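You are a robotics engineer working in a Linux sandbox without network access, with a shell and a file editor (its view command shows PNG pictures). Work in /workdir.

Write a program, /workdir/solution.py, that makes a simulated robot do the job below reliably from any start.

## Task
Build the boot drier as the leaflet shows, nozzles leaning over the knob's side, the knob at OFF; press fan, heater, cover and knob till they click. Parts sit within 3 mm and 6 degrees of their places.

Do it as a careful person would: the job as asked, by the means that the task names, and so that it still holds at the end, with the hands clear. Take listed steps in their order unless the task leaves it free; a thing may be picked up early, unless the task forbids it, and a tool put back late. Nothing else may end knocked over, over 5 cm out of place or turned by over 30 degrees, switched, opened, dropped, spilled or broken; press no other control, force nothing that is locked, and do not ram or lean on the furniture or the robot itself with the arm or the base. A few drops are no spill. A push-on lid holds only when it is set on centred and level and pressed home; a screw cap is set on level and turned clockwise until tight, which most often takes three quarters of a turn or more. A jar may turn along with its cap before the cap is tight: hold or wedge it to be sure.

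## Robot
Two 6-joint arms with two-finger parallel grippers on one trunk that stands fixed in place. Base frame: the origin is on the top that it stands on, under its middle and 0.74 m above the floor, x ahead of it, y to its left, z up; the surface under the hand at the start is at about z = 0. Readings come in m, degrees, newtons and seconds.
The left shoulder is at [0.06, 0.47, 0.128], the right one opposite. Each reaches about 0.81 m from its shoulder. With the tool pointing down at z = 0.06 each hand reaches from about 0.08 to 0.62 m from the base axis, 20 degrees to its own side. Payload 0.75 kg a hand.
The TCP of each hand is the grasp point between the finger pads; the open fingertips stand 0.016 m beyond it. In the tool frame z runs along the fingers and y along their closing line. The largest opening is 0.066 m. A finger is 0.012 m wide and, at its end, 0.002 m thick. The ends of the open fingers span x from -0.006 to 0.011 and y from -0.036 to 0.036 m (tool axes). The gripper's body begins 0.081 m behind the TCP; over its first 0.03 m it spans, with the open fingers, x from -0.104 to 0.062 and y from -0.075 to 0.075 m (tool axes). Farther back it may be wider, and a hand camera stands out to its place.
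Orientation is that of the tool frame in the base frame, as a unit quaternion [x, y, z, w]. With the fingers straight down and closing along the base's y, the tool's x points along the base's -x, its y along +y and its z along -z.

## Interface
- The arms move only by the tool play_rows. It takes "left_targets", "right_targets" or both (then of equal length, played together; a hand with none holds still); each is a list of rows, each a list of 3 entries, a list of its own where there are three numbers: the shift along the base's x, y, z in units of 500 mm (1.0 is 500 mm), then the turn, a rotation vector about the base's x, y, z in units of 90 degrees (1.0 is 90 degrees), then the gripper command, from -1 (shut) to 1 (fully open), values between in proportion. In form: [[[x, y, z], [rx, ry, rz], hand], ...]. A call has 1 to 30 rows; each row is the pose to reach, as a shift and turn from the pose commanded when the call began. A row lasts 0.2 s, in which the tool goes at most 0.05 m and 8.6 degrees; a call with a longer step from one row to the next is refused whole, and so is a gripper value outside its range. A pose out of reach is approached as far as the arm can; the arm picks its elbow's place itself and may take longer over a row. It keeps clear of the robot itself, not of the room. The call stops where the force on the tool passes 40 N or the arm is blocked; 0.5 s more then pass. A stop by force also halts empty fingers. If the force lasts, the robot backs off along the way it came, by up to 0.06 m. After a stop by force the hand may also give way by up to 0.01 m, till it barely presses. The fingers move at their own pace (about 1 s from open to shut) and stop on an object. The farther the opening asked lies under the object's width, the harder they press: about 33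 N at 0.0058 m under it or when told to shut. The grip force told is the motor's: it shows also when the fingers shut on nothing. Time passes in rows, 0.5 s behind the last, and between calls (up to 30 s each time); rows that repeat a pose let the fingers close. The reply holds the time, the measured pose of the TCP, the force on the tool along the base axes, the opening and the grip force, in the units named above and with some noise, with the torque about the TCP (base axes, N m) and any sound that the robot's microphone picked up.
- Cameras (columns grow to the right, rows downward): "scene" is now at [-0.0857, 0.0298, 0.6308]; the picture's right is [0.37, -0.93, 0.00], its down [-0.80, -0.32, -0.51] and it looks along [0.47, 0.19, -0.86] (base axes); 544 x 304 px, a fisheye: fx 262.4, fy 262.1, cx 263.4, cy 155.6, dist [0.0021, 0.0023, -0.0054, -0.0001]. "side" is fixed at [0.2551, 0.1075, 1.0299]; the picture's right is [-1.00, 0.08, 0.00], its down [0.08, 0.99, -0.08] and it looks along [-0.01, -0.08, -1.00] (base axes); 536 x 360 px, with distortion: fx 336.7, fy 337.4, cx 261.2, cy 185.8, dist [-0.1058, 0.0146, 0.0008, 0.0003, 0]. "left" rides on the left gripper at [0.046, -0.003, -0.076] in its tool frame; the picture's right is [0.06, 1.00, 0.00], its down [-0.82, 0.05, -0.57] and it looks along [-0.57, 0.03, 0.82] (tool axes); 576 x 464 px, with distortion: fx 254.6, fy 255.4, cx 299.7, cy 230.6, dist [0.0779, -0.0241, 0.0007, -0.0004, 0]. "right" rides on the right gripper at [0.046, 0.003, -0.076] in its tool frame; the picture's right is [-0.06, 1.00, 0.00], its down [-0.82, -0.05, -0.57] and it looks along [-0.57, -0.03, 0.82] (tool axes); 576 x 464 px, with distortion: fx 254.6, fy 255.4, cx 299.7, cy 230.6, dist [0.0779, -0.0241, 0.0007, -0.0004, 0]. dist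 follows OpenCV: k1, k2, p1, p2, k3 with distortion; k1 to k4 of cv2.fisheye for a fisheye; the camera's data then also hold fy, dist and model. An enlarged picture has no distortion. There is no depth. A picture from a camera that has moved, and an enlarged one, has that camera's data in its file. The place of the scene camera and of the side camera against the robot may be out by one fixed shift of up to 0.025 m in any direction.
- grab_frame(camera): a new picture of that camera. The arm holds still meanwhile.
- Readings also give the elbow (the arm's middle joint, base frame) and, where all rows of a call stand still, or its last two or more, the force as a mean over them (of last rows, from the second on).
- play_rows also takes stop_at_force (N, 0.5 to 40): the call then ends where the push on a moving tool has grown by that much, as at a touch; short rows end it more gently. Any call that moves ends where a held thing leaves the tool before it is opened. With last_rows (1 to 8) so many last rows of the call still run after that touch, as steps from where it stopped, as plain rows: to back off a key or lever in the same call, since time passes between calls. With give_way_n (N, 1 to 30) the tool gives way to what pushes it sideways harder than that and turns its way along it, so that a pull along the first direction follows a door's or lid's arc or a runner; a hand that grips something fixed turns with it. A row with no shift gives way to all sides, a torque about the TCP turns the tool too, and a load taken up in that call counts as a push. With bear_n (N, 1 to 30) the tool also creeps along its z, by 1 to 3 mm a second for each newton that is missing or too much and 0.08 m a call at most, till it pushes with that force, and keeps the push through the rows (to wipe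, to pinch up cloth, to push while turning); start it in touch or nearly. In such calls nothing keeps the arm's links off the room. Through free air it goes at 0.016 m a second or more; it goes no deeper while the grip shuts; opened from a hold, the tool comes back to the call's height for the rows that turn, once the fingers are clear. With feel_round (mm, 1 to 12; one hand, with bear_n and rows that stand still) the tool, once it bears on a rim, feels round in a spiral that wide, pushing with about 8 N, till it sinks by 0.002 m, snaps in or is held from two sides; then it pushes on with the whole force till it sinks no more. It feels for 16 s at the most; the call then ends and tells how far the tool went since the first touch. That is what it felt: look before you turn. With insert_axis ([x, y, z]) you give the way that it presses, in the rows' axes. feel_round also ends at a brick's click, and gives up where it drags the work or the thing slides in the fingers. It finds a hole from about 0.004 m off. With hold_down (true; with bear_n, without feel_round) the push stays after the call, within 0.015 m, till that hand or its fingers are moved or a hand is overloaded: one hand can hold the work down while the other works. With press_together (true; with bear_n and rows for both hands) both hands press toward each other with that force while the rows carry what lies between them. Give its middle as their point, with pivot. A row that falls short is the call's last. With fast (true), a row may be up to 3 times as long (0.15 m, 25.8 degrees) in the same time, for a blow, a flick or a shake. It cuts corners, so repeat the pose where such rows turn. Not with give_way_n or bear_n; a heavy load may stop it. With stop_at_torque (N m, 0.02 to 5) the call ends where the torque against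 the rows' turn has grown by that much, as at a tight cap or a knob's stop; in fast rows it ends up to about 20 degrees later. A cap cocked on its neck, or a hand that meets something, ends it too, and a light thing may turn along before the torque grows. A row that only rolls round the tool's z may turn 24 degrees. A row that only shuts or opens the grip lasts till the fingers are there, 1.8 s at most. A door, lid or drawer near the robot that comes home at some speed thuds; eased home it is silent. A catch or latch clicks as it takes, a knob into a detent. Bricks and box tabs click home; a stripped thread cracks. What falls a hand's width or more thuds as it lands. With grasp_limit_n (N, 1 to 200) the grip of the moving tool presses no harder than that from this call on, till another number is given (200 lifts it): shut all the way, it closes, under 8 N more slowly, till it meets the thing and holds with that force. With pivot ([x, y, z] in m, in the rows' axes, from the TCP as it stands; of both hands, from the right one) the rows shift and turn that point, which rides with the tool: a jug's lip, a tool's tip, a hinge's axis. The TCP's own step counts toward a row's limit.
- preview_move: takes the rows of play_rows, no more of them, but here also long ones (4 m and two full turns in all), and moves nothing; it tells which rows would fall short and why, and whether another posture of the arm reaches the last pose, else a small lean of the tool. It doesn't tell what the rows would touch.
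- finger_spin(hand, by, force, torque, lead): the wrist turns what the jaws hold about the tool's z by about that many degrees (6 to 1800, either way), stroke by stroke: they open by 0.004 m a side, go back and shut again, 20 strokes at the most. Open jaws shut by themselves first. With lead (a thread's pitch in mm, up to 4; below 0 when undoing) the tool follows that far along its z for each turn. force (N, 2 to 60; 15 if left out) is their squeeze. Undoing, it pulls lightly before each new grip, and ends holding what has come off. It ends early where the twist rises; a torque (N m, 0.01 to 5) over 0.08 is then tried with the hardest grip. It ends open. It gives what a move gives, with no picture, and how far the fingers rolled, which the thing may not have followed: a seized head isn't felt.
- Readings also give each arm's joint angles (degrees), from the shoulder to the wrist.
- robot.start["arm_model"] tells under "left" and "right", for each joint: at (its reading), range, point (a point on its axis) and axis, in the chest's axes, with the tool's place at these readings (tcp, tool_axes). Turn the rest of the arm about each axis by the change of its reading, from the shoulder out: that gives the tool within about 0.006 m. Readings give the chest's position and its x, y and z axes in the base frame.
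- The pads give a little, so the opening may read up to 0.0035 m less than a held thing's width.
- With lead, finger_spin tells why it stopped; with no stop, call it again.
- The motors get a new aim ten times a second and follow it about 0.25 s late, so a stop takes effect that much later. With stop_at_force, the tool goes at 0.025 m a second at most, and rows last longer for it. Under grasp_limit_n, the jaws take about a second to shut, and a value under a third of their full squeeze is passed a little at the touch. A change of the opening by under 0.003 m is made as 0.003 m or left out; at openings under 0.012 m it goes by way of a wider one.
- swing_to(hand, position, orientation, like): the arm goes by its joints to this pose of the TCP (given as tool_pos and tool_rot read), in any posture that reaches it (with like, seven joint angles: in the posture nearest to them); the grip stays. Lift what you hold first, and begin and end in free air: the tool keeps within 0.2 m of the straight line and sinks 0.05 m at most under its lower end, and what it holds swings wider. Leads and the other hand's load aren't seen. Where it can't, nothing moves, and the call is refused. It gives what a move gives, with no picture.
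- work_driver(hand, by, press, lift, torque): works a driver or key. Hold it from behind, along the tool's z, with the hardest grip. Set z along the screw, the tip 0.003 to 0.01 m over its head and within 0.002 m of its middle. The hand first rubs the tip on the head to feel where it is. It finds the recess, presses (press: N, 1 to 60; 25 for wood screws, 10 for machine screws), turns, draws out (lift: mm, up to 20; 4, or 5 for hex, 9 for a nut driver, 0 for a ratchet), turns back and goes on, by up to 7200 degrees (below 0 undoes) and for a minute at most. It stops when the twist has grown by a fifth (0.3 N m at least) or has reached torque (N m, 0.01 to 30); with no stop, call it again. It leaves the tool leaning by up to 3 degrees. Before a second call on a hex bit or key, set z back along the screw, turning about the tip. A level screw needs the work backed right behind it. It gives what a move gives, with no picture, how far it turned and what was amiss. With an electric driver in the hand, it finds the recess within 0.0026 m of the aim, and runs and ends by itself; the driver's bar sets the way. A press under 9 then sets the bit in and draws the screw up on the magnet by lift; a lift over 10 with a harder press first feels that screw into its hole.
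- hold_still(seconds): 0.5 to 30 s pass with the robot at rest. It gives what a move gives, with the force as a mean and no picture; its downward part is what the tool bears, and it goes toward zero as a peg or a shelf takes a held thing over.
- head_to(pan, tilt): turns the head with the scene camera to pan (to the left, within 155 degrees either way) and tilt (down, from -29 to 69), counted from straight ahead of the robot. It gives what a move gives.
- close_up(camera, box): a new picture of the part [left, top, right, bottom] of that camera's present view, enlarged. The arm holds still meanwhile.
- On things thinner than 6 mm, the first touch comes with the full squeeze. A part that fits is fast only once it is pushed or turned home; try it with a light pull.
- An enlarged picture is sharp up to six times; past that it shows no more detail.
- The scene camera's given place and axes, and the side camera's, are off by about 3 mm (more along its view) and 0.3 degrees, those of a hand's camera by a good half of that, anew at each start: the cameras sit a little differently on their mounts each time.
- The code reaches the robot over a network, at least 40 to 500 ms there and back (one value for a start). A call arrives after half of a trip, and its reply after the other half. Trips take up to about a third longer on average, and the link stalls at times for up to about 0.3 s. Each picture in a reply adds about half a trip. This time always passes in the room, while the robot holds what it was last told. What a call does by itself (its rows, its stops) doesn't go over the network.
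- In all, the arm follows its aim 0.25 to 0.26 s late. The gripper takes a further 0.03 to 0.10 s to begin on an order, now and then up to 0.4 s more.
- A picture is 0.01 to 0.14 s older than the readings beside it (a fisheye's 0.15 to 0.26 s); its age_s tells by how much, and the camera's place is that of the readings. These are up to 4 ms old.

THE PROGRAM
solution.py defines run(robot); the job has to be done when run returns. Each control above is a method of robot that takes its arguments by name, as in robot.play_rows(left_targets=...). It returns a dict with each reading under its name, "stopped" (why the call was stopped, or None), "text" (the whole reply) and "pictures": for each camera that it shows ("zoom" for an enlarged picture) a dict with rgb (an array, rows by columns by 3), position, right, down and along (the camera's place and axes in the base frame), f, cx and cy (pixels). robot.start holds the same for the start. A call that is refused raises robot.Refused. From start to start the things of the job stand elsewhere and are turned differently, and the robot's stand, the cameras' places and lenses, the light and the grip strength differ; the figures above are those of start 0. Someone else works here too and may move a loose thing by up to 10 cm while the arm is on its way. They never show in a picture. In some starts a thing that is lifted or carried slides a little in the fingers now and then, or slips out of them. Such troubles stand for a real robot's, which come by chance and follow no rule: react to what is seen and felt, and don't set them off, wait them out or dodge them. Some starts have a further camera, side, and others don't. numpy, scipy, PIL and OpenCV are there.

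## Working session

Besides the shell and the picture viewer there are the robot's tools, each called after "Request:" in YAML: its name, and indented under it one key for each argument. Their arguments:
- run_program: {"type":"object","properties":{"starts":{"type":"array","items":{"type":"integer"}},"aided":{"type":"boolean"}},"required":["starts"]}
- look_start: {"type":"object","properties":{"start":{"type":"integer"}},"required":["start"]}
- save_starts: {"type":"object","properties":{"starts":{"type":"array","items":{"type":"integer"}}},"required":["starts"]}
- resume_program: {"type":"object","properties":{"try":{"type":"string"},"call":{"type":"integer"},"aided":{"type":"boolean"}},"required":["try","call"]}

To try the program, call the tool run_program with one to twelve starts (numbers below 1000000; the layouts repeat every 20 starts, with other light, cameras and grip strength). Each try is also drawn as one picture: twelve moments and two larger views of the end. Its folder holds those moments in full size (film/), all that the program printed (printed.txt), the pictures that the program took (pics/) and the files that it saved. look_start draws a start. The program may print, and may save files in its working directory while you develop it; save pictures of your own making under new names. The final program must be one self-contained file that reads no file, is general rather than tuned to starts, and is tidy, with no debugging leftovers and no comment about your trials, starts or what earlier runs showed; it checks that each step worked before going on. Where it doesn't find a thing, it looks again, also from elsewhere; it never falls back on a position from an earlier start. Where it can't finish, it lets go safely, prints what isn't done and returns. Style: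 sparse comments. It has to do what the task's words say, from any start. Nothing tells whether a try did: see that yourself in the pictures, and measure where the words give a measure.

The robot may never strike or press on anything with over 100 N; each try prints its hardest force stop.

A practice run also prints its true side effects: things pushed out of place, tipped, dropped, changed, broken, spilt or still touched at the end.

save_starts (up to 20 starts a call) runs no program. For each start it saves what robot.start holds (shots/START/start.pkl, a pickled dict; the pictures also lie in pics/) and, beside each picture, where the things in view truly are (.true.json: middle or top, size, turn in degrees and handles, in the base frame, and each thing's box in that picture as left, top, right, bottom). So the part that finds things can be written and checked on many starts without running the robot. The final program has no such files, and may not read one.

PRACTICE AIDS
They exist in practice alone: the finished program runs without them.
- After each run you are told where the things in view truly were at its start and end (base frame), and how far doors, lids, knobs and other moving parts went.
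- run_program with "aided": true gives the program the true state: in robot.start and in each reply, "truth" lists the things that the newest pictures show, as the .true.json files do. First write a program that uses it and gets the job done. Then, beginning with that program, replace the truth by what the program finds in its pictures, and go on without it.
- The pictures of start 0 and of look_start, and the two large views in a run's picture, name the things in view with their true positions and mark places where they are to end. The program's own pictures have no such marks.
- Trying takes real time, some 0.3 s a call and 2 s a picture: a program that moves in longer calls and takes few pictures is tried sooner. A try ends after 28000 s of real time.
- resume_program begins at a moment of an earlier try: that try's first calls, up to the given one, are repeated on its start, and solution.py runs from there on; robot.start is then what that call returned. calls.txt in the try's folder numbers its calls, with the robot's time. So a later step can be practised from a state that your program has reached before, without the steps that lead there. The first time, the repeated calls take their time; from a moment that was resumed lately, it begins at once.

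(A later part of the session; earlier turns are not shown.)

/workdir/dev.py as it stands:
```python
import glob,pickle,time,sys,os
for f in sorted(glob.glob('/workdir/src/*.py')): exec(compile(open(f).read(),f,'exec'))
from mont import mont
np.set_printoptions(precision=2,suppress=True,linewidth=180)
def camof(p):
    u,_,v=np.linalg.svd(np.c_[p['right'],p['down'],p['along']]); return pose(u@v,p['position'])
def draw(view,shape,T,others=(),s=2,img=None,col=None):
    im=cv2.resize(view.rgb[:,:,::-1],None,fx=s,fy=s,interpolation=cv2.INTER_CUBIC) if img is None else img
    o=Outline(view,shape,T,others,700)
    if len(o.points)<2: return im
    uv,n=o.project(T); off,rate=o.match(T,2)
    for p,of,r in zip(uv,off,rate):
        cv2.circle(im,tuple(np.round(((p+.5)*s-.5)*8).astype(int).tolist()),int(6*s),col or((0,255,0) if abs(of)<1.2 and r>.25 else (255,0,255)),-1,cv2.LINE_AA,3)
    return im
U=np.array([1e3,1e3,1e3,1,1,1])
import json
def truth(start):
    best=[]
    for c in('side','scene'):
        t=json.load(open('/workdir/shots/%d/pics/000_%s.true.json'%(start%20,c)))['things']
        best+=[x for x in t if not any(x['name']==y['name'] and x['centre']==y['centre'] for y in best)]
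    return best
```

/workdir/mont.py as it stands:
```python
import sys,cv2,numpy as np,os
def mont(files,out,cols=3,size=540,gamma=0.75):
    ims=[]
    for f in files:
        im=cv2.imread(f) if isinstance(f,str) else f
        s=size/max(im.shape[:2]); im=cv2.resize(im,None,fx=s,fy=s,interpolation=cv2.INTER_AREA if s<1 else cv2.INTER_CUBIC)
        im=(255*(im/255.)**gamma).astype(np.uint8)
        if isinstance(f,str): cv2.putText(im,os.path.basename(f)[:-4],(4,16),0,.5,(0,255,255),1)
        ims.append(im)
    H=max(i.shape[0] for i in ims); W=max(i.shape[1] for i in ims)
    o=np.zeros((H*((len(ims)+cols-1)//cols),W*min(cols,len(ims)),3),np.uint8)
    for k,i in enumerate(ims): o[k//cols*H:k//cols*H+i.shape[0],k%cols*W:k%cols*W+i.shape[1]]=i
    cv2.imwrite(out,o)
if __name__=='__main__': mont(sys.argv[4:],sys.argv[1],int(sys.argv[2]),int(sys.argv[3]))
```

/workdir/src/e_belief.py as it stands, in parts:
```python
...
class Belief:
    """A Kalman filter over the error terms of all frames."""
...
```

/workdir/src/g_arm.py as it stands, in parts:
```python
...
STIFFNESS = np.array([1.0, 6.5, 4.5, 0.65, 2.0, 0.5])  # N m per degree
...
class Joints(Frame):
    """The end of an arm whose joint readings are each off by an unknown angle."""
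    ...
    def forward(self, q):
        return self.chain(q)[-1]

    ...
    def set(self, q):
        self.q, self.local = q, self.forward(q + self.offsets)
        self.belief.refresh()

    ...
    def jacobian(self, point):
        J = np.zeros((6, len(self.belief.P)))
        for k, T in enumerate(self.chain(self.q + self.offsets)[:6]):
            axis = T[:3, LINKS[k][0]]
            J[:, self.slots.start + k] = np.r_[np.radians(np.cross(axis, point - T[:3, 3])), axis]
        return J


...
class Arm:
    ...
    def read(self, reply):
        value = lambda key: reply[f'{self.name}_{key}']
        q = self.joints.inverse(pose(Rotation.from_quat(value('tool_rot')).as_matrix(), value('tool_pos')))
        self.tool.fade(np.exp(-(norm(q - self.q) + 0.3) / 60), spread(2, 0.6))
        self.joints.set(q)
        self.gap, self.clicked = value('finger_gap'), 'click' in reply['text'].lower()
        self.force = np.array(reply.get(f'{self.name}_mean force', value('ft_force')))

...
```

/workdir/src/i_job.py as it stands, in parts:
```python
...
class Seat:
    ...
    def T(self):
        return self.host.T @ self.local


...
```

```bash
cd /workdir && python3 - <<'E'
exec(open('dev.py').read())
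D=pickle.load(open(glob.glob('runs/010_*')[0]+'/exp.pkl','rb'))
print(D[3][4]['text']); print(list(D[3][4]))
J=Joints(Belief(),(0.06,0.47,0.128))
for n,tag,s,q,r in [d for d in D if d[0]=='left']:
    qj=np.array(r['left_joint angles'])[[0,1,3,4,5,6]]*[-1,1,1,-1,1,-1]
    print(tag[:2],'cmd-ik',s-q,'cmd-j',s-qj,'pos',np.round((np.array(r['left_tool_pos'])-J.forward(s)[:3,3])*1e3,1),np.round((np.array(r['left_tool_pos'])-J.forward(qj)[:3,3])*1e3,1))
E
```

```text
clock: 9.8
left_tool_pos: [0.3286, 0.0616, 0.2147]
left_tool_rot: [0.341, 0.94, -0.005, -0.007]
left_ft_force: [3.0, -5.0, 1.9]
left_mean force: [3.7, -5.37, 1.73]
left_ft_torque: [0.11, 0.05, -0.02]
left_finger_gap: 0.066
left_finger_force: 0.0
left_joint angles: [56.3, 28.1, 0.0, 52.3, 0.9, 99.8, 16.5]
left_elbow: [0.1682, 0.309, 0.365]
right_tool_pos: [0.3056, -0.1772, 0.2721]
right_tool_rot: [-0.002, 1.0, -0.006, -0.004]
right_ft_force: [1.0, 0.4, -0.1]
right_mean force: [-0.24, 0.12, 0.14]
right_ft_torque: [-0.05, 0.04, 0.02]
right_finger_gap: 0.066
right_finger_force: 0.1
right_joint angles: [50.0, 5.8, 0.0, 74.4, 0.0, 100.7, 49.8]
right_elbow: [0.1169, -0.402, 0.4211]
left joints allow a turn about the tool's z of: [190.0, -150.0]
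chest position: [-0.0001, 0.0, 0.128]
chest axes: [[1.0, 0.0, 0.0], [0.0, 1.0, 0.0], [0.0, 0.0, 1.0]]
head pan, tilt: [-23.7, 57.2]
['stopped', 'text', 'clock', 'left_tool_pos', 'left_tool_rot', 'left_ft_force', 'left_mean force', 'left_ft_torque', 'left_finger_gap', 'left_finger_force', 'left_joint angles', 'left_elbow', 'right_tool_pos', 'right_tool_rot', 'right_ft_force', 'right_mean force', 'right_ft_torque', 'right_finger_gap', 'right_finger_force', 'right_joint angles', 'right_elbow', "left joints allow a turn about the tool's z of", 'chest position', 'chest axes', 'head pan, tilt']
st cmd-ik [-0.53 -0.78 -0.13  0.95 -0.19  0.13] cmd-j [-0.53 -0.77 -0.21  0.9  -0.22  0.05] pos [ 1.2  0.5 -7.3] [-0.  -0.4  0.3]
st cmd-ik [-0.53 -0.75 -0.14  0.95 -0.21  0.14] cmd-j [-0.53 -0.67 -0.21  0.9  -0.22  0.05] pos [ 1.1  0.6 -7.1] [-0.  -0.4 -0.3]
st cmd-ik [-0.56 -0.64 -0.28  0.95 -0.18  0.1 ] cmd-j [-0.53 -0.67 -0.31  0.9  -0.12  0.05] pos [ 1.1  1.1 -6.9] [-0.1  0.2  0.4]
st cmd-ik [-0.55 -0.64 -0.25  0.95 -0.22  0.11] cmd-j [-0.53 -0.57 -0.31  0.9  -0.12  0.05] pos [ 1.   1.1 -6.7] [-0.1  0.  -0.3]
st cmd-ik [-0.52 -0.52 -0.41  0.88 -0.08  0.13] cmd-j [-0.53 -0.57 -0.31  0.9  -0.12  0.05] pos [ 0.9  1.2 -6.5] [-0.2  0.1 -0.1]
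st cmd-ik [-0.54 -0.46 -0.36  0.95 -0.28 -0.24] cmd-j [-0.53 -0.57 -0.31  0.9  -0.42 -0.25] pos [ 0.5  1.7 -5.8] [-0.  -0.2  0.6]
st cmd-ik [-0.5  -0.42 -0.34  0.88 -0.26 -0.21] cmd-j [-0.53 -0.47 -0.21  0.9  -0.42 -0.25] pos [ 0.5  1.6 -5.3] [-0.1 -0.2 -0.2]
st cmd-ik [-0.47 -0.49 -0.14  0.88 -0.39 -0.17] cmd-j [-0.53 -0.47 -0.11  0.9  -0.42 -0.25] pos [ 0.3  1.3 -4.8] [-0.4 -0.3 -0.3]
ho cmd-ik [-0.47 -0.5  -0.02  0.88 -0.48 -0.17] cmd-j [-0.53 -0.47 -0.11  0.9  -0.42 -0.25] pos [ 0.3  1.3 -4.4] [-0.4 -0.3  0.1]
ho cmd-ik [-0.51 -0.51  0.03  0.88 -0.53 -0.21] cmd-j [-0.53 -0.47 -0.11  0.9  -0.42 -0.25] pos [ 0.6  1.5 -4.2] [-0.1 -0.1  0.3]
ho cmd-ik [-0.51 -0.4  -0.11  0.91 -0.35 -0.21] cmd-j [-0.53 -0.47 -0.01  0.9  -0.42 -0.25] pos [ 0.6  1.4 -3.9] [-0.3 -0.   0.1]
ho cmd-ik [-0.49 -0.44 -0.    0.91 -0.42 -0.19] cmd-j [-0.53 -0.37 -0.01  0.9  -0.52 -0.25] pos [ 0.5  1.2 -3.7] [-0.1 -0.6 -0.5]
ho cmd-ik [-0.49 -0.45  0.08  0.91 -0.48 -0.19] cmd-j [-0.53 -0.37 -0.01  0.9  -0.52 -0.25] pos [ 0.5  1.2 -3.4] [-0.1 -0.6 -0.2]
ra cmd-ik [-0.24  0.49 -0.2   1.01 -0.21  0.02] cmd-j [-0.23  0.53 -0.16  0.9  -0.32 -0.05] pos [-2.3  0.8  3.2] [-0.1 -0.5 -0.5]
ra cmd-ik [-0.06  0.62 -0.26  0.97 -0.09  0.03] cmd-j [-0.16  0.75 -0.45  0.98 -0.05 -0.08] pos [-3.4  0.   4. ] [-0.4 -0.9 -0.2]
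ra cmd-ik [-0.11  0.69 -0.33  0.99  0.01 -0.13] cmd-j [-0.08  0.68 -0.33  0.95 -0.07 -0.1 ] pos [-3.1  0.1  4.1] [ 0.2 -0.2  0.1]
ra cmd-ik [ 0.03  0.7  -0.28  0.69  0.08 -0.06] cmd-j [-0.01  0.7  -0.22  0.83  0.   -0.13] pos [-3.  -0.3  4.5] [ 0.2 -0.  -0.3]
ra cmd-ik [-0.09  0.62 -0.18  0.84 -0.04 -0.16] cmd-j [-0.13  0.63 -0.11  0.9  -0.12 -0.25] pos [-2.6 -0.   4.4] [-0.1 -0.2 -0.4]
ra cmd-ik [-0.1   0.81 -0.3   0.8   0.09 -0.05] cmd-j [-0.06  0.75 -0.3   0.78  0.05 -0.08] pos [-2.5  0.2  5.3] [0.2 0.1 0.5]
ra cmd-ik [-0.13  0.59 -0.14  0.93 -0.11 -0.01] cmd-j [-0.08  0.58 -0.18  0.85 -0.07 -0.1 ] pos [-2.5  0.1  4.3] [0.1 0.1 0.3]
ra cmd-ik [-0.04  0.4  -0.19  0.84 -0.42 -0.05] cmd-j [-0.11  0.4  -0.27  0.93 -0.4  -0.13] pos [-3.5  0.6  2.6] [-0.2 -0.3  0.4]
ra cmd-ik [-0.16  0.58 -0.04  0.91 -0.34 -0.06] cmd-j [-0.23  0.63 -0.06  1.   -0.32 -0.25] pos [-2.5  0.7  4.8] [-0.2 -0.2 -0.3]
ra cmd-ik [-0.18  0.53 -0.02  0.92 -0.21 -0.2 ] cmd-j [-0.16  0.55  0.05  0.88 -0.25 -0.18] pos [-2.1  0.3  4.4] [ 0.   0.1 -0.5]
ra cmd-ik [-0.07  0.71  0.01  0.71 -0.21 -0.13] cmd-j [-0.08  0.68 -0.03  0.75 -0.17 -0.1 ] pos [-2.3  0.2  6.1] [0.  0.  0.5]
ra cmd-ik [-0.09  0.62 -0.26  0.86  0.06 -0.14] cmd-j [-0.11  0.6  -0.22  0.83 -0.1  -0.13] pos [-2.5 -0.2  3.9] [ 0.  -0.5 -0.1]
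ra cmd-ik [-0.09  0.87 -0.53  0.9   0.33 -0.14] cmd-j [-0.13  0.83 -0.41  0.9   0.18 -0.15] pos [-2.7 -0.3  4.6] [-0.3 -0.3 -0.3]
ra cmd-ik [-0.14  0.71 -0.45  0.92  0.09 -0.24] cmd-j [-0.16  0.65 -0.3   0.88 -0.05 -0.28] pos [-2.6  0.3  3.7] [-0.3 -0.1 -0.3]
ra cmd-ik [-0.08  0.87 -0.43  0.7   0.13 -0.21] cmd-j [-0.08  0.88 -0.38  0.75  0.03 -0.2 ] pos [-2.4  0.4  5.2] [ 0.2 -0.1 -0.3]
ra cmd-ik [-0.09  0.69 -0.32  0.81 -0.06 -0.37] cmd-j [-0.11  0.7  -0.27  0.83 -0.1  -0.33] pos [-2.7  0.3  4.3] [-0.1 -0.1 -0.4]
ra cmd-ik [-0.18  0.39 -0.17  0.87 -0.49 -0.24] cmd-j [-0.23  0.43 -0.16  0.9  -0.52 -0.35] pos [-2.7  1.2  2.7] [-0.2 -0.3 -0.4]
ra cmd-ik [-0.15  0.59 -0.15  0.97 -0.13 -0.17] cmd-j [-0.16  0.55 -0.15  0.98 -0.15 -0.28] pos [-2.4 -0.   4.2] [ 0.  -0.   0.3]
ra cmd-ik [-0.17  0.72 -0.08  0.83 -0.05 -0.26] cmd-j [-0.18  0.68 -0.13  0.85 -0.07 -0.3 ] pos [-1.7 -0.   5.6] [ 0.1 -0.2  0.6]
ra cmd-ik [-0.31  0.58 -0.31  0.94  0.07 -0.24] cmd-j [-0.31  0.5  -0.12  0.93 -0.1  -0.23] pos [-1.1  0.6  3.3] [-0.1  0.  -0.3]
ra cmd-ik [-0.23  0.69 -0.1   0.82  0.02 -0.23] cmd-j [-0.23  0.63 -0.01  0.8  -0.02 -0.25] pos [-1.1  0.1  5.3] [-0.2  0.1  0.1]
ra cmd-ik [-0.14  0.44  0.13  0.83 -0.27 -0.25] cmd-j [-0.16  0.55  0.    0.88 -0.15 -0.28] pos [-1.8 -0.3  4.4] [ 0.  -0.  -0.2]
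ra cmd-ik [-0.13  0.34 -0.09  0.91 -0.37 -0.27] cmd-j [-0.18  0.38 -0.18  0.95 -0.37 -0.3 ] pos [-2.7  0.3  2.6] [-0.1 -0.5  0.1]
ra cmd-ik [-0.16  0.56 -0.38  1.   -0.14 -0.29] cmd-j [-0.11  0.6  -0.47  1.03 -0.1  -0.33] pos [-2.9  0.4  2.9] [0.5 0.1 0.1]
ra cmd-ik [-0.11  0.65 -0.36  1.03 -0.16 -0.04] cmd-j [-0.13  0.63 -0.36  1.   -0.22 -0.15] pos [-3.3  0.2  3.8] [-0.1 -0.3  0.1]
ra cmd-ik [-0.09  0.88 -0.37  0.83  0.01 -0.16] cmd-j [-0.16  0.85 -0.35  0.88 -0.05 -0.28] pos [-2.6  0.1  5.5] [-0.3 -0.3  0. ]
ra cmd-ik [-0.19  1.11 -1.01  0.89  0.42 -0.13] cmd-j [-0.18  1.08 -0.83  0.85  0.33 -0.1 ] pos [-2.6  1.2  4.2] [-0.2  0.2 -0.6]
ra cmd-ik [-0.11  0.94 -0.79  0.84  0.13 -0.  ] cmd-j [-0.11  0.9  -0.72  0.93  0.   -0.13] pos [-3.1  1.   4.1] [ 0.4  0.  -0.1]
ra cmd-ik [-0.13  1.   -0.61  0.84 -0.01 -0.03] cmd-j [-0.13  1.13 -0.81  0.9   0.18 -0.15] pos [-2.9  1.   5.5] [ 0.2  0.1 -0. ]
ra cmd-ik [-0.21  0.69 -0.57  0.98 -0.09 -0.14] cmd-j [-0.16  0.75 -0.7   0.88 -0.05 -0.18] pos [-2.7  1.1  3.1] [ 0.3 -0.2  0. ]
st cmd-ik [-0.16  0.7  -0.61  0.83 -0.03 -0.1 ] cmd-j [-0.16  0.75 -0.6   0.88 -0.05 -0.18] pos [-2.6  1.1  3. ] [ 0.2  0.1 -0.5]
st cmd-ik [-0.17  0.68 -0.58  0.82 -0.04 -0.11] cmd-j [-0.16  0.65 -0.6   0.88 -0.05 -0.18] pos [-2.5  1.1  3. ] [0.2 0.1 0.3]
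st cmd-ik [-0.18  0.67 -0.56  0.82 -0.05 -0.12] cmd-j [-0.26  0.65 -0.6   0.88 -0.05 -0.18] pos [-2.4  1.1  3. ] [-0.3 -0.4  0.3]
st cmd-ik [-0.18  0.67 -0.58  0.82 -0.03 -0.12] cmd-j [-0.26  0.65 -0.6   0.88 -0.15 -0.18] pos [-2.4  1.1  2.9] [-0.1 -0.6  0.1]
st cmd-ik [-0.19  0.65 -0.57  0.82 -0.03 -0.13] cmd-j [-0.26  0.65 -0.5   0.88 -0.15 -0.18] pos [-2.3  1.1  2.8] [-0.2 -0.4 -0.4]
st cmd-ik [-0.2   0.64 -0.54  0.82 -0.04 -0.14] cmd-j [-0.26  0.65 -0.5   0.88 -0.15 -0.18] pos [-2.2  1.1  2.8] [-0.1 -0.4 -0.4]
```

```bash
cd /workdir && python3 - <<'E'
exec(open('dev.py').read())
D=pickle.load(open(glob.glob('runs/010_*')[0]+'/exp.pkl','rb'))
for arm,sg in(('left',1),('right',-1)):
  J=Joints(Belief(),(0.06,0.47*sg,0.128)); d=[x for x in D if x[0]==arm]
  for i,(n,tag,s,q,r) in enumerate(d):
    if arm=='right' and i>30: break
    if arm=='left' and 22<i<42: continue
    J.set(q); Jq=J.jacobian(J.T[:3,3])[:,:6]; F=np.array(r[arm+'_mean force']); Tq=np.array(r[arm+'_ft_torque'])
    tau=np.degrees(Jq[:3]).T@F+Jq[3:].T@Tq
    print(arm[0],tag[:2],r['clock'],'e',s-q,'F',F,'aim err',-tau/STIFFNESS-(s-q))
E
```

```text
l st 5.0 e [-0.53 -0.78 -0.13  0.95 -0.19  0.13] F [ 4.33 -6.7   2.26] aim err [ 0.55  0.83  0.52 -0.91  0.93 -0.11]
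l st 6.6 e [-0.53 -0.75 -0.14  0.95 -0.21  0.14] F [ 4.16 -6.06  2.11] aim err [ 0.46  0.8   0.5  -0.99  0.9  -0.15]
l st 8.2 e [-0.56 -0.64 -0.28  0.95 -0.18  0.1 ] F [ 3.86 -5.81  2.02] aim err [ 0.53  0.69  0.63 -1.01  0.84 -0.08]
l st 9.8 e [-0.55 -0.64 -0.25  0.95 -0.22  0.11] F [ 3.7  -5.37  1.73] aim err [ 0.5   0.66  0.56 -1.    0.81 -0.15]
l st 11.6 e [-0.52 -0.52 -0.41  0.88 -0.08  0.13] F [ 3.36 -4.89  1.68] aim err [ 0.44  0.55  0.7  -0.94  0.64 -0.09]
l st 13.2 e [-0.54 -0.46 -0.36  0.95 -0.28 -0.24] F [-0.8   1.39 -2.17] aim err [ 0.48  0.34  0.19 -0.99  0.18  0.25]
l st 14.9 e [-0.5  -0.42 -0.34  0.88 -0.26 -0.21] F [-0.78  1.56 -2.26] aim err [ 0.37  0.29  0.16 -1.    0.15  0.27]
l st 16.5 e [-0.47 -0.49 -0.14  0.88 -0.39 -0.17] F [-0.61  1.08 -1.62] aim err [ 0.42  0.4   0.01 -0.92  0.33  0.19]
l ho 18.1 e [-0.47 -0.5  -0.02  0.88 -0.48 -0.17] F [-0.43  0.63 -1.67] aim err [ 0.45  0.4  -0.09 -0.91  0.44  0.21]
l ho 19.6 e [-0.51 -0.51  0.03  0.88 -0.53 -0.21] F [-0.25  0.59 -1.31] aim err [ 0.42  0.44 -0.12 -0.92  0.51  0.27]
l ho 21.1 e [-0.51 -0.4  -0.11  0.91 -0.35 -0.21] F [-0.17  0.43 -1.45] aim err [ 0.43  0.3   0.   -0.98  0.32  0.29]
l ho 22.7 e [-0.49 -0.44 -0.    0.91 -0.42 -0.19] F [-0.19  0.16 -0.98] aim err [ 0.52  0.38 -0.05 -0.9   0.44  0.19]
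l ho 24.1 e [-0.49 -0.45  0.08  0.91 -0.48 -0.19] F [-0.1   0.23 -1.09] aim err [ 0.43  0.39 -0.14 -0.97  0.5   0.27]
l ra 25.9 e [-0.24  0.49 -0.2   1.01 -0.21  0.02] F [-0.33  0.39  0.57] aim err [ 0.26 -0.42  0.24 -0.94  0.22 -0.  ]
l ra 27.6 e [-0.06  0.62 -0.26  0.97 -0.09  0.03] F [ 1.31 -2.3   2.55] aim err [ 0.14 -0.49  0.49 -0.8   0.28 -0.01]
l ra 29.2 e [-0.11  0.69 -0.33  0.99  0.01 -0.13] F [-1.79  2.49 -0.95] aim err [ 0.16 -0.71  0.17 -0.86 -0.3   0.13]
l ra 30.9 e [ 0.03  0.7  -0.28  0.69  0.08 -0.06] F [-1.44  2.01 -0.02] aim err [-0.   -0.67  0.2  -0.63 -0.32  0.07]
l ra 32.5 e [-0.09  0.62 -0.18  0.84 -0.04 -0.16] F [-0.49  0.99  0.39] aim err [ 0.01 -0.56  0.18 -0.88 -0.03  0.18]
l ra 34.1 e [-0.1   0.81 -0.3   0.8   0.09 -0.05] F [ 0.21 -1.01  2.2 ] aim err [ 0.32 -0.66  0.47 -0.64 -0.02 -0.02]
l ra 35.7 e [-0.13  0.59 -0.14  0.93 -0.11 -0.01] F [-1.48  2.26 -0.85] aim err [ 0.08 -0.61  0.01 -0.92 -0.11  0.08]
l ra 37.4 e [-0.04  0.4  -0.19  0.84 -0.42 -0.05] F [-2.29  3.29 -1.3 ] aim err [ 0.08 -0.44 -0.01 -0.83  0.09  0.03]
l ra 39.1 e [-0.16  0.58 -0.04  0.91 -0.34 -0.06] F [-0.83  1.08  0.71] aim err [ 0.21 -0.54  0.01 -0.86  0.14  0.04]
l ra 40.8 e [-0.18  0.53 -0.02  0.92 -0.21 -0.2 ] F [-0.65  0.81  0.24] aim err [ 0.21 -0.52 -0.02 -0.81  0.06  0.21]
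l ra 85.3 e [-0.21  0.69 -0.57  0.98 -0.09 -0.14] F [-3.35  4.23 -1.3 ] aim err [ 0.28 -0.75  0.29 -0.87 -0.35  0.18]
l st 86.9 e [-0.16  0.7  -0.61  0.83 -0.03 -0.1 ] F [-2.91  3.97 -0.93] aim err [ 0.16 -0.74  0.37 -0.75 -0.37  0.07]
l st 88.5 e [-0.17  0.68 -0.58  0.82 -0.04 -0.11] F [-2.73  3.62 -1.01] aim err [ 0.19 -0.73  0.35 -0.8  -0.32  0.12]
l st 90.1 e [-0.18  0.67 -0.56  0.82 -0.05 -0.12] F [-2.49  3.35 -0.93] aim err [ 0.19 -0.71  0.34 -0.76 -0.28  0.1 ]
l st 91.7 e [-0.18  0.67 -0.58  0.82 -0.03 -0.12] F [-2.7   2.98 -0.65] aim err [ 0.35 -0.69  0.38 -0.69 -0.3   0.17]
l st 93.3 e [-0.19  0.65 -0.57  0.82 -0.03 -0.13] F [-2.02  2.92 -0.47] aim err [ 0.18 -0.66  0.41 -0.83 -0.26  0.03]
l st 94.9 e [-0.2   0.64 -0.54  0.82 -0.04 -0.14] F [-1.94  2.22 -0.38] aim err [ 0.34 -0.65  0.4  -0.7  -0.21  0.08]
r st 107.1 e [ 0.17 -0.6   0.19 -0.46 -0.28 -0.17] F [2.99 3.43 1.52] aim err [-0.17  0.61  0.1   0.49  0.68  0.15]
r st 108.7 e [ 0.18 -0.58  0.18 -0.46 -0.28 -0.16] F [2.68 3.49 1.09] aim err [-0.29  0.57  0.08  0.4   0.66  0.16]
r st 110.4 e [ 0.19 -0.54  0.13 -0.46 -0.27 -0.15] F [2.77 2.94 1.08] aim err [-0.12  0.53  0.11  0.55  0.62  0.09]
r st 112.0 e [ 0.18 -0.52  0.11 -0.46 -0.28 -0.15] F [2.44 2.76 0.95] aim err [-0.18  0.51  0.11  0.53  0.61  0.13]
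r st 113.8 e [ 0.17 -0.48  0.08 -0.46 -0.29 -0.17] F [2.01 2.52 0.83] aim err [-0.25  0.46  0.1   0.44  0.57  0.19]
r st 115.4 e [ 0.16 -0.46  0.09 -0.46 -0.31 -0.18] F [2.32 2.11 0.86] aim err [-0.02  0.46  0.1   0.55  0.59  0.14]
r st 116.9 e [ 0.17 -0.45  0.09 -0.46 -0.33 -0.17] F [1.96 2.21 0.63] aim err [-0.18  0.43  0.08  0.51  0.59  0.19]
r st 118.7 e [ 0.17 -0.42  0.06 -0.46 -0.32 -0.17] F [1.54 2.19 0.36] aim err [-0.3   0.39  0.07  0.37  0.54  0.21]
r ho 120.2 e [ 0.17 -0.42  0.08 -0.46 -0.34 -0.17] F [1.47 2.1  0.36] aim err [-0.26  0.4   0.06  0.39  0.57  0.13]
r ho 121.7 e [ 0.18 -0.41  0.08 -0.46 -0.36 -0.16] F [1.33 2.01 0.31] aim err [-0.3   0.38  0.04  0.34  0.57  0.16]
r ho 123.3 e [ 0.21 -0.3  -0.03 -0.51 -0.2  -0.13] F [1.6  1.67 0.38] aim err [-0.18  0.28  0.15  0.57  0.41  0.13]
r ho 124.9 e [ 0.19 -0.29 -0.04 -0.51 -0.2  -0.14] F [1.1  1.57 0.4 ] aim err [-0.25  0.28  0.15  0.42  0.38  0.1 ]
r ho 126.4 e [ 0.19 -0.29 -0.04 -0.51 -0.2  -0.14] F [1.02 1.73 0.44] aim err [-0.33  0.28  0.16  0.45  0.37  0.14]
r ra 128.0 e [ 0.5   0.49  0.37 -0.58 -0.2   0.43] F [-0.12 -0.15  0.84] aim err [-0.51 -0.43 -0.3   0.57  0.22 -0.41]
r ra 129.6 e [ 0.44  0.33  0.49 -0.47 -0.4   0.37] F [ 0.03 -0.31  1.27] aim err [-0.38 -0.24 -0.38  0.53  0.45 -0.33]
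r ra 131.2 e [ 0.48  0.36  0.52 -0.71 -0.4   0.31] F [-0.23 -0.15  1.15] aim err [-0.5  -0.28 -0.43  0.76  0.43 -0.31]
r ra 132.8 e [ 0.6   0.5   0.37 -0.75 -0.18  0.45] F [-0.11 -0.21  1.23] aim err [-0.59 -0.41 -0.27  0.8   0.22 -0.42]
r ra 134.5 e [ 0.5   0.55  0.14 -0.59 -0.16  0.35] F [ 0.24 -0.16  1.26] aim err [-0.41 -0.47 -0.03  0.69  0.22 -0.33]
r ra 136.1 e [ 0.41  0.59  0.11 -0.43 -0.06  0.15] F [0.55 0.35 0.89] aim err [-0.31 -0.55 -0.02  0.44  0.13 -0.23]
r ra 137.6 e [ 0.55  0.4   0.1  -0.43 -0.06  0.3 ] F [-0.19 -0.34  0.61] aim err [-0.51 -0.34 -0.06  0.48  0.08 -0.31]
r ra 139.2 e [ 0.64  0.48  0.15 -0.72 -0.23  0.41] F [ 0.01 -0.22  0.8 ] aim err [-0.57 -0.43 -0.1   0.84  0.23 -0.46]
r ra 140.8 e [ 0.56  0.58  0.26 -0.62 -0.18  0.22] F [ 0.32 -0.07  1.54] aim err [-0.47 -0.49 -0.14  0.73  0.22 -0.2 ]
r ra 142.4 e [ 0.42  0.28  0.15 -0.63 -0.22  0.31] F [-0.79 -1.12  0.18] aim err [-0.37 -0.26 -0.21  0.72  0.07 -0.31]
r ra 144.1 e [ 0.49  0.43  0.16 -0.57 -0.21  0.39] F [ 0.17 -0.3   1.09] aim err [-0.37 -0.36 -0.08  0.64  0.22 -0.4 ]
r ra 145.7 e [ 0.46  0.59  0.18 -0.46 -0.14  0.36] F [-0.14 -0.51  1.13] aim err [-0.38 -0.51 -0.11  0.57  0.14 -0.36]
r ra 147.4 e [ 0.35  0.6  -0.07 -0.32 -0.06  0.18] F [ 0.18 -0.35  1.3 ] aim err [-0.2  -0.53  0.15  0.46  0.04 -0.22]
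r ra 149.0 e [ 0.42  0.6   0.02 -0.67 -0.01  0.39] F [-0.34 -0.5   0.87] aim err [-0.42 -0.53  0.04  0.75  0.01 -0.35]
r ra 150.6 e [ 0.49  0.64  0.08 -0.6   0.04  0.47] F [-0.15  0.01  1.01] aim err [-0.54 -0.57  0.    0.54 -0.02 -0.44]
r ra 153.1 e [ 0.37  0.41  0.06 -0.49 -0.12  0.24] F [0.06 0.15 0.77] aim err [-0.38 -0.37 -0.    0.53  0.12 -0.27]
r ra 155.5 e [ 0.41  0.45  0.14 -0.39 -0.24  0.32] F [-0.78 -1.17  0.21] aim err [-0.36 -0.41 -0.18  0.44  0.16 -0.31]
r ra 157.9 e [ 0.3   0.48  0.15 -0.34 -0.12  0.33] F [-0.49 -0.74  0.39] aim err [-0.27 -0.44 -0.15  0.4   0.08 -0.33]
```

```bash
cd /workdir && ls && wc -l src/*.py zdev.py && cat mk.sh && cat src/a_geom.py src/c_parts.py
```

```text
P.json
ba.py
dev.py
ed.py
exp1.py
f3.sh
grid.py
k1.py
k2.py
lib0.py
m1.py
m2.py
m3.py
m4.py
m5.py
m6.py
m7.py
mk.sh
mont.py
pics
pm.py
runs
shots
solution.py
src
start0
t1.py
t2.py
t3.py
t4.py
t5.py
t6.py
v
zdev.py
   73 src/a_geom.py
   60 src/b_shape.py
  172 src/c_parts.py
  228 src/d_vision.py
   93 src/e_belief.py
  240 src/f_world.py
  217 src/g_arm.py
  172 src/h_plan.py
  267 src/i_job.py
   67 zdev.py
 1589 total
cd /workdir; cat src/*.py > solution.py; [ "$1" = final ] || cat zdev.py >> solution.py; python3 -c "import ast;ast.parse(open('solution.py').read())"; python3 -m pyflakes solution.py 2>/dev/null | head
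from functools import partial

import cv2
import numpy as np
from scipy.spatial.transform import Rotation

MM = 0.001
EYE = np.eye(4)
UP = np.array([0, 0, 1.0])
inv, norm = np.linalg.inv, np.linalg.norm


# ---------------------------------------------------------------- geometry

def turn(vector):
    return cv2.Rodrigues(np.radians(np.array(vector, float)))[0]


def spin(axis, degrees):
    a, i, j = np.radians(degrees), (axis + 1) % 3, (axis + 2) % 3
    R = np.zeros(np.shape(a) + (3, 3))
    R[..., axis, axis] = 1
    R[..., i, i] = R[..., j, j] = np.cos(a)
    R[..., j, i], R[..., i, j] = np.sin(a), -np.sin(a)
    return R


rx, ry, rz = (partial(spin, axis) for axis in range(3))


def pose(R=np.eye(3), p=(0, 0, 0)):
    T = np.zeros(np.broadcast_shapes(R.shape[:-2], np.shape(p)[:-1]) + (4, 4))
    T[..., :3, :3], T[..., :3, 3], T[..., 3, 3] = R, p, 1
    return T


def at(x, y, z, R=np.eye(3)):
    return pose(R, np.array([x, y, z]) * MM)


def apply(T, points):
    if T.ndim == 2:
        return points @ T[:3, :3].T + T[:3, 3]
    return points @ T[:, :3, :3].transpose(0, 2, 1) + T[:, None, :3, 3]


def rotvec(R):
    return Rotation.from_matrix(R[:3, :3]).as_rotvec(degrees=True)


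def unit(v):
    return v / np.maximum(norm(v, axis=-1, keepdims=True), 1e-12)


def shifted(T, d):
    return pose(T[..., :3, :3], T[..., :3, 3] + d)


def delta(A, B):
    """Shift (m) and turn (degrees) that take pose A to pose B."""
    return np.r_[B[:3, 3] - A[:3, 3], rotvec(B[:3, :3] @ A[:3, :3].T)]


def moved(T, d):
    return pose(turn(d[3:]) @ T[:3, :3], T[:3, 3] + d[:3])


def tilt_of(T):
    return np.degrees(np.arccos(np.clip(T[..., 2, 2], -1, 1)))


def yaw_of(T):
    return np.degrees(np.arctan2(T[1, 0] - T[0, 1], T[0, 0] + T[1, 1]))


# ---------------------------------------------------------------- the kit (mm)

PAD = np.array([1.7, 0, 8]) * MM
HALF_TURN = (EYE, pose(rz(180)))
AROUND = range(-180, 180, 15)
FROM_ABOVE = (-45, -30, -20, -10, 0, 10, 20, 30, 45)


def span(x0, x1, y0, y1, z):
    return rect(x1 - x0, y1 - y0, z, (x0 + x1) / 2, (y0 + y1) / 2)


def block(w, d, z0, z1, x=0, y=0):
    return np.array([[x, y, (z0 + z1) / 2], [w / 2, d / 2, (z1 - z0) / 2]]) * MM


def socket(shape, paint, w, d, z0, z1, x=0, flat=1.5, wall=3.0, lead=3.0):
    steps = ((0, z0), (0, z1), (flat, z1), (wall, z1 - lead), (wall, z0))
    return shape.loft(paint, *[rect(w - 2 * i, d - 2 * i, z, x) for i, z in steps], caps=False)


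def rounded(shape, paint, w, d, z0, z1, r, y=0):
    steps = ((0, z0), (0, z1 - r), (0.3 * r, z1 - 0.3 * r), (r, z1))
    return shape.loft(paint, *[rect(w - 2 * i, d - 2 * i, z, 0, y) for i, z in steps], soft=True)


def grille(shape, paint, x, count, pitch, width, z0, z1):
    for side in (1, -1):
        for y in (np.arange(count) - (count - 1) / 2) * pitch:
            a, b = y - width / 2, y + width / 2
            shape.mark(paint, np.array([[x, a, z0], [x, b, z0], [x, b, z1], [x, a, z1]]) * [side, side, 1])
    return shape


def pinches(points, heading, width, leans):
    """Grasps (tool pose in the part, width) that close along a level heading of the part."""
    turns = [rz(heading - 90 + flip) @ ry(180 + lean) for flip in (0, 180) for lean in leans]
    return [(pose(R, np.array(p) * MM - R @ PAD), width * MM) for p in points for R in turns]


class Kind:
    """How a sort of thing looks, what room it takes, how it can rest and how it can be held."""

    def __init__(self, shape, paint, blocks, rests=(), twins=(EYE,), grasps=()):
        self.shape, self.paint, self.blocks = shape.done(), paint, np.array(blocks)
        self.twins, self.grasps = twins, list(grasps)
        faces = np.stack(np.meshgrid(*[np.linspace(-1, 1, 5)] * 3), -1).reshape(-1, 3)
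        faces = faces[(np.abs(faces) == 1).sum(1) > 1]
        self.hull = np.concatenate([centre + faces * half for centre, half in self.blocks])
        self.rests = []
        for R in (np.eye(3), *rests):
            lowest, middle = (shape.corners @ R[2]).min(), R @ shape.middle
            self.rests.append(pose(R, (-middle[0], -middle[1], -lowest)))


def make_board():
    shape = Shape().loft('board', rect(270, 700, -6), rect(270, 700, 0))
    shape.backdrop = True
    return Kind(shape, 'board', [block(270, 700, -30, 0)])


def make_stand():
    return Kind(socket(Shape(), 'wood', 79.2, 15.2, 0, 10), 'wood', [block(80, 16, 0, 10)])


def make_leaflet():
    shape = Shape().loft('white', rect(4, 420, 0), rect(4, 420, 265, 124))
    return Kind(shape, 'white', [block(200, 420, z, z + 45, 98 + z * 0.47) for z in range(0, 265, 45)])


def make_column(foot, radius, height):
    shape = Shape().loft('dark', ring(foot, 0, n=16), ring(foot, 20, n=16))
    shape.loft('dark', ring(radius, 20, n=8), ring(radius, min(height, 120), n=8))
    return Kind(shape, 'dark', [block(1.8 * foot, 1.8 * foot, 0, 20), block(1.8 * radius, 1.8 * radius, 0, height)])


def make_case():
    shape = socket(Shape(), 'dark', 215.2, 91.2, 0, 55, flat=2.4, wall=3.6, lead=2.4)
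    shape.face(rect(208, 84, 10), 'dark')
    rounded(shape, 'dark', 216, 52.4, 0, 34, 3, -71.8)
    socket(shape, 'grey', 15.2, 79.2, 10, 28, -72)
    socket(shape, 'grey', 25.2, 63.2, 10, 24, 62)
    shape.loft('steel', ring(16, 10, -8), ring(16, 18, -8), caps=False).mark('white', ring(16, 18, -8))
    for x, y, z0, z1 in ((-8, 0, 18, 35), (60, -70, 34, 44)):
        shape.loft('steel', *[ring(r, z, x, y, 12) for r, z in ((3, z0), (3, z1 - 2), (1.5, z1))], soft=True)
        shape.mark('white', ring(1.5, z1 + 0.02, x, y, 12))
    strokes = [(x, x + 2, -68.5, -59) for x in (-95.1, -61.7, -51.9, -42, -32.1, -28.3, -19.2)]
    strokes += [(-28.3, -20.9, y, y + 1.6) for y in (-68.5, -64.5, -60.6)]
    strokes += [(-64.6, -56.7, -60.6, -59), (78.5, 84.3, -75, -73.7), (89.2, 90.9, -74.9, -66.3),
                (93.2, 94.9, -74.9, -70)]
    for x in (30.3, 36.2):
        strokes += [(x, x + 1.5, -73.9, -67.2), (x, x + 4.9, -68.4, -67.2), (x, x + 4.9, -71.4, -70.2)]
    for stroke in strokes:
        shape.mark('white', span(*stroke, 34.4))
    for x, y, r in ((-81.05, -63.75, 4.85), (-70.3, -63.75, 4.85), (25.85, -70.6, 3.4)):
        shape.mark('white', ring(r, 34.4, x, y, 16)).mark('dark', ring(0.63 * r, 34.42, x, y, 12))
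    walls = [block(216, 4, 0, 55, 0, y) for y in (-44, 44)] + [block(4, 92, 0, 55, x) for x in (-106, 106)]
    return Kind(shape, 'dark', walls + [
        block(216, 98, 0, 10), block(216, 52, 0, 34, 0, -72), block(15, 79, 0, 28, -72),
        block(25, 63, 0, 24, 62), block(6, 6, 0, 35, -8), block(6, 6, 0, 44, 60, -70)])


def make_filter():
    shape = Shape().loft('blue', rect(6, 70, 0), rect(7.8, 72, 2), rect(7.8, 72, 35))
    return Kind(grille(shape, 'grey', 3.95, 1, 0, 63, 5, 30), 'blue', [block(8, 72, 0, 35)],
                (ry(90),), HALF_TURN, pinches([(0, 0, 29.5)], 0, 8, FROM_ABOVE))


def make_heater():
    shape = Shape().loft('red', rect(17.2, 55.2, 0), rect(18, 56, 0.6), rect(18, 56, 34))
    grasps = pinches([(0, 0, 26)], 0, 18, FROM_ABOVE) + pinches([(0, 0, 17)], 0, 18, AROUND)
    grasps += pinches([(-3.5, 0, 20), (3.5, 0, 20)], 90, 56, range(-180, 180, 5))
    grasps += [(at(0, 0, 17, ry(a)) @ T, w) for a in (-90, 90) for T, w in pinches([(0, 0, 2)], 0, 34, (-20, 0, 20))]
    return Kind(grille(shape, 'white', 9.4, 14, 3.4, 1.5, 13.2, 30.8), 'red', [block(18, 56, 0, 34)],
                (ry(90), rx(180), rx(90)), HALF_TURN, grasps)


def make_fan():
    shape = Shape().loft('orange', ring(29, 0, n=36), ring(29, 3, n=36))
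    shape.loft('orange', ring(8, 3), ring(8, 28), ring(7, 29))
    for a in range(0, 360, 30):
        shape.loft('orange', *[span(14, 28.5, -0.8, 0.8, z) @ rz(a).T for z in (3, 15)])
    grasps = [g for a in range(0, 180, 30) for g in pinches([(0, 0, 25)], a, 16, FROM_ABOVE)]
    return Kind(shape, 'orange', [block(58, 34, 0, 15), block(34, 58, 0, 15), block(16, 16, 0, 29)],
                (rx(147), rx(90)), [pose(rz(a)) for a in range(0, 360, 30)], grasps)


def make_cover():
    shape = Shape().loft('white', rect(216, 92, 7.2), rect(216, 92, 10.2))
    shape.loft('grey', rect(204, 80, 0), rect(206.8, 82.8, 3), rect(206.8, 82.8, 7.2), soft=True)
    for x in (-60, 60):
        socket(shape, 'grey', 43.2, 35.2, 10.2, 32.5, x)
        for k in range(-2, 3):
            shape.mark('vent', rect(3.6, 20, 10.6, x + 6 * k))
    rounded(shape, 'white', 36, 12, 10.2, 26.8, 2)
    blocks = [block(216, 92, 0, 10), block(36, 12, 0, 27), block(43, 35, 0, 32, -60), block(43, 35, 0, 32, 60)]
    grasps = pinches([(0, 0, 21.5)], 90, 12, FROM_ABOVE[1:-1]) + pinches([(0, 0, 21.5)], 0, 36, FROM_ABOVE)
    return Kind(shape, 'white', blocks, (), HALF_TURN, grasps)


def make_tube():
    steps = ((1.2, 0), (0, 2.4), (0, 107.6), (1.2, 110), (3, 110), (3, 0), (1.2, 0))
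    shape = Shape().loft('teal', *[rect(36 - 2 * i, 28 - 2 * i, z) for i, z in steps], caps=False)
    points = [(0, 0, 14), (0, 0, 96)]
    twins = HALF_TURN + (at(0, 0, 110, rx(180)), at(0, 0, 110, ry(180)))
    return Kind(shape, 'teal', [block(36, 28, 0, 110)], (rx(90), ry(90)), twins,
                pinches(points, 90, 28, AROUND) + pinches(points, 0, 36, AROUND))


def make_nozzle():
    shape = Shape().loft('dark', rect(43.2, 35.2, 0), rect(43.2, 35.2, 21))
    side = np.array([[-18.2, 21.3], [18.2, 21.3], [17.7, 35.1], [8.3, 51.6], [-19.6, 68], [-32.8, 68],
                     [-37.6, 58.7], [-36.7, 55.8]])
    inward = unit(np.roll(side, -1, 0) - side) @ [[0, 1], [-1, 0]]
    inward = (inward + np.roll(inward, 1, 0)) / (1 + (inward * np.roll(inward, 1, 0)).sum(1))[:, None]
    steps = ((-21.4, 3), (-20.5, 0.9), (-18.4, 0), (18.4, 0), (20.5, 0.9), (21.4, 3))
    shape.loft('dark', *[np.c_[np.full(8, x), side + inward * i] for x, i in steps], soft=True)
    for x in range(-14, 15, 7):
        shape.mark('orange', span(x - 2.05, x + 2.05, -32.7, -20.5, 68.2))
    grasps = pinches([(0, -3, 41)], 0, 43, AROUND) + pinches([(0, 0, 11)], 90, 35, AROUND)
    return Kind(shape, 'dark', [block(43, 36, 0, 50), block(43, 40, 40, 68, 0, -18)],
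                (rx(71), ry(90), ry(-90), rx(-120), rx(-150)), (EYE,), grasps)


def make_knob():
    shape = Shape().loft('white', ring(15, 0, n=32), ring(15, 16.5, n=32), ring(13.5, 18, n=32))
    shape.mark('red', span(-13.7, -1.7, -1.4, 1.4, 18.4))
    grasps = [g for a in range(0, 180, 15) for g in pinches([(0, 0, 11.5)], a, 30, FROM_ABOVE)]
    return Kind(shape, 'white', [block(30, 18, 0, 18), block(18, 30, 0, 18)],
                (rx(180), rx(90), ry(90), ry(-90)), (EYE,), grasps)
```

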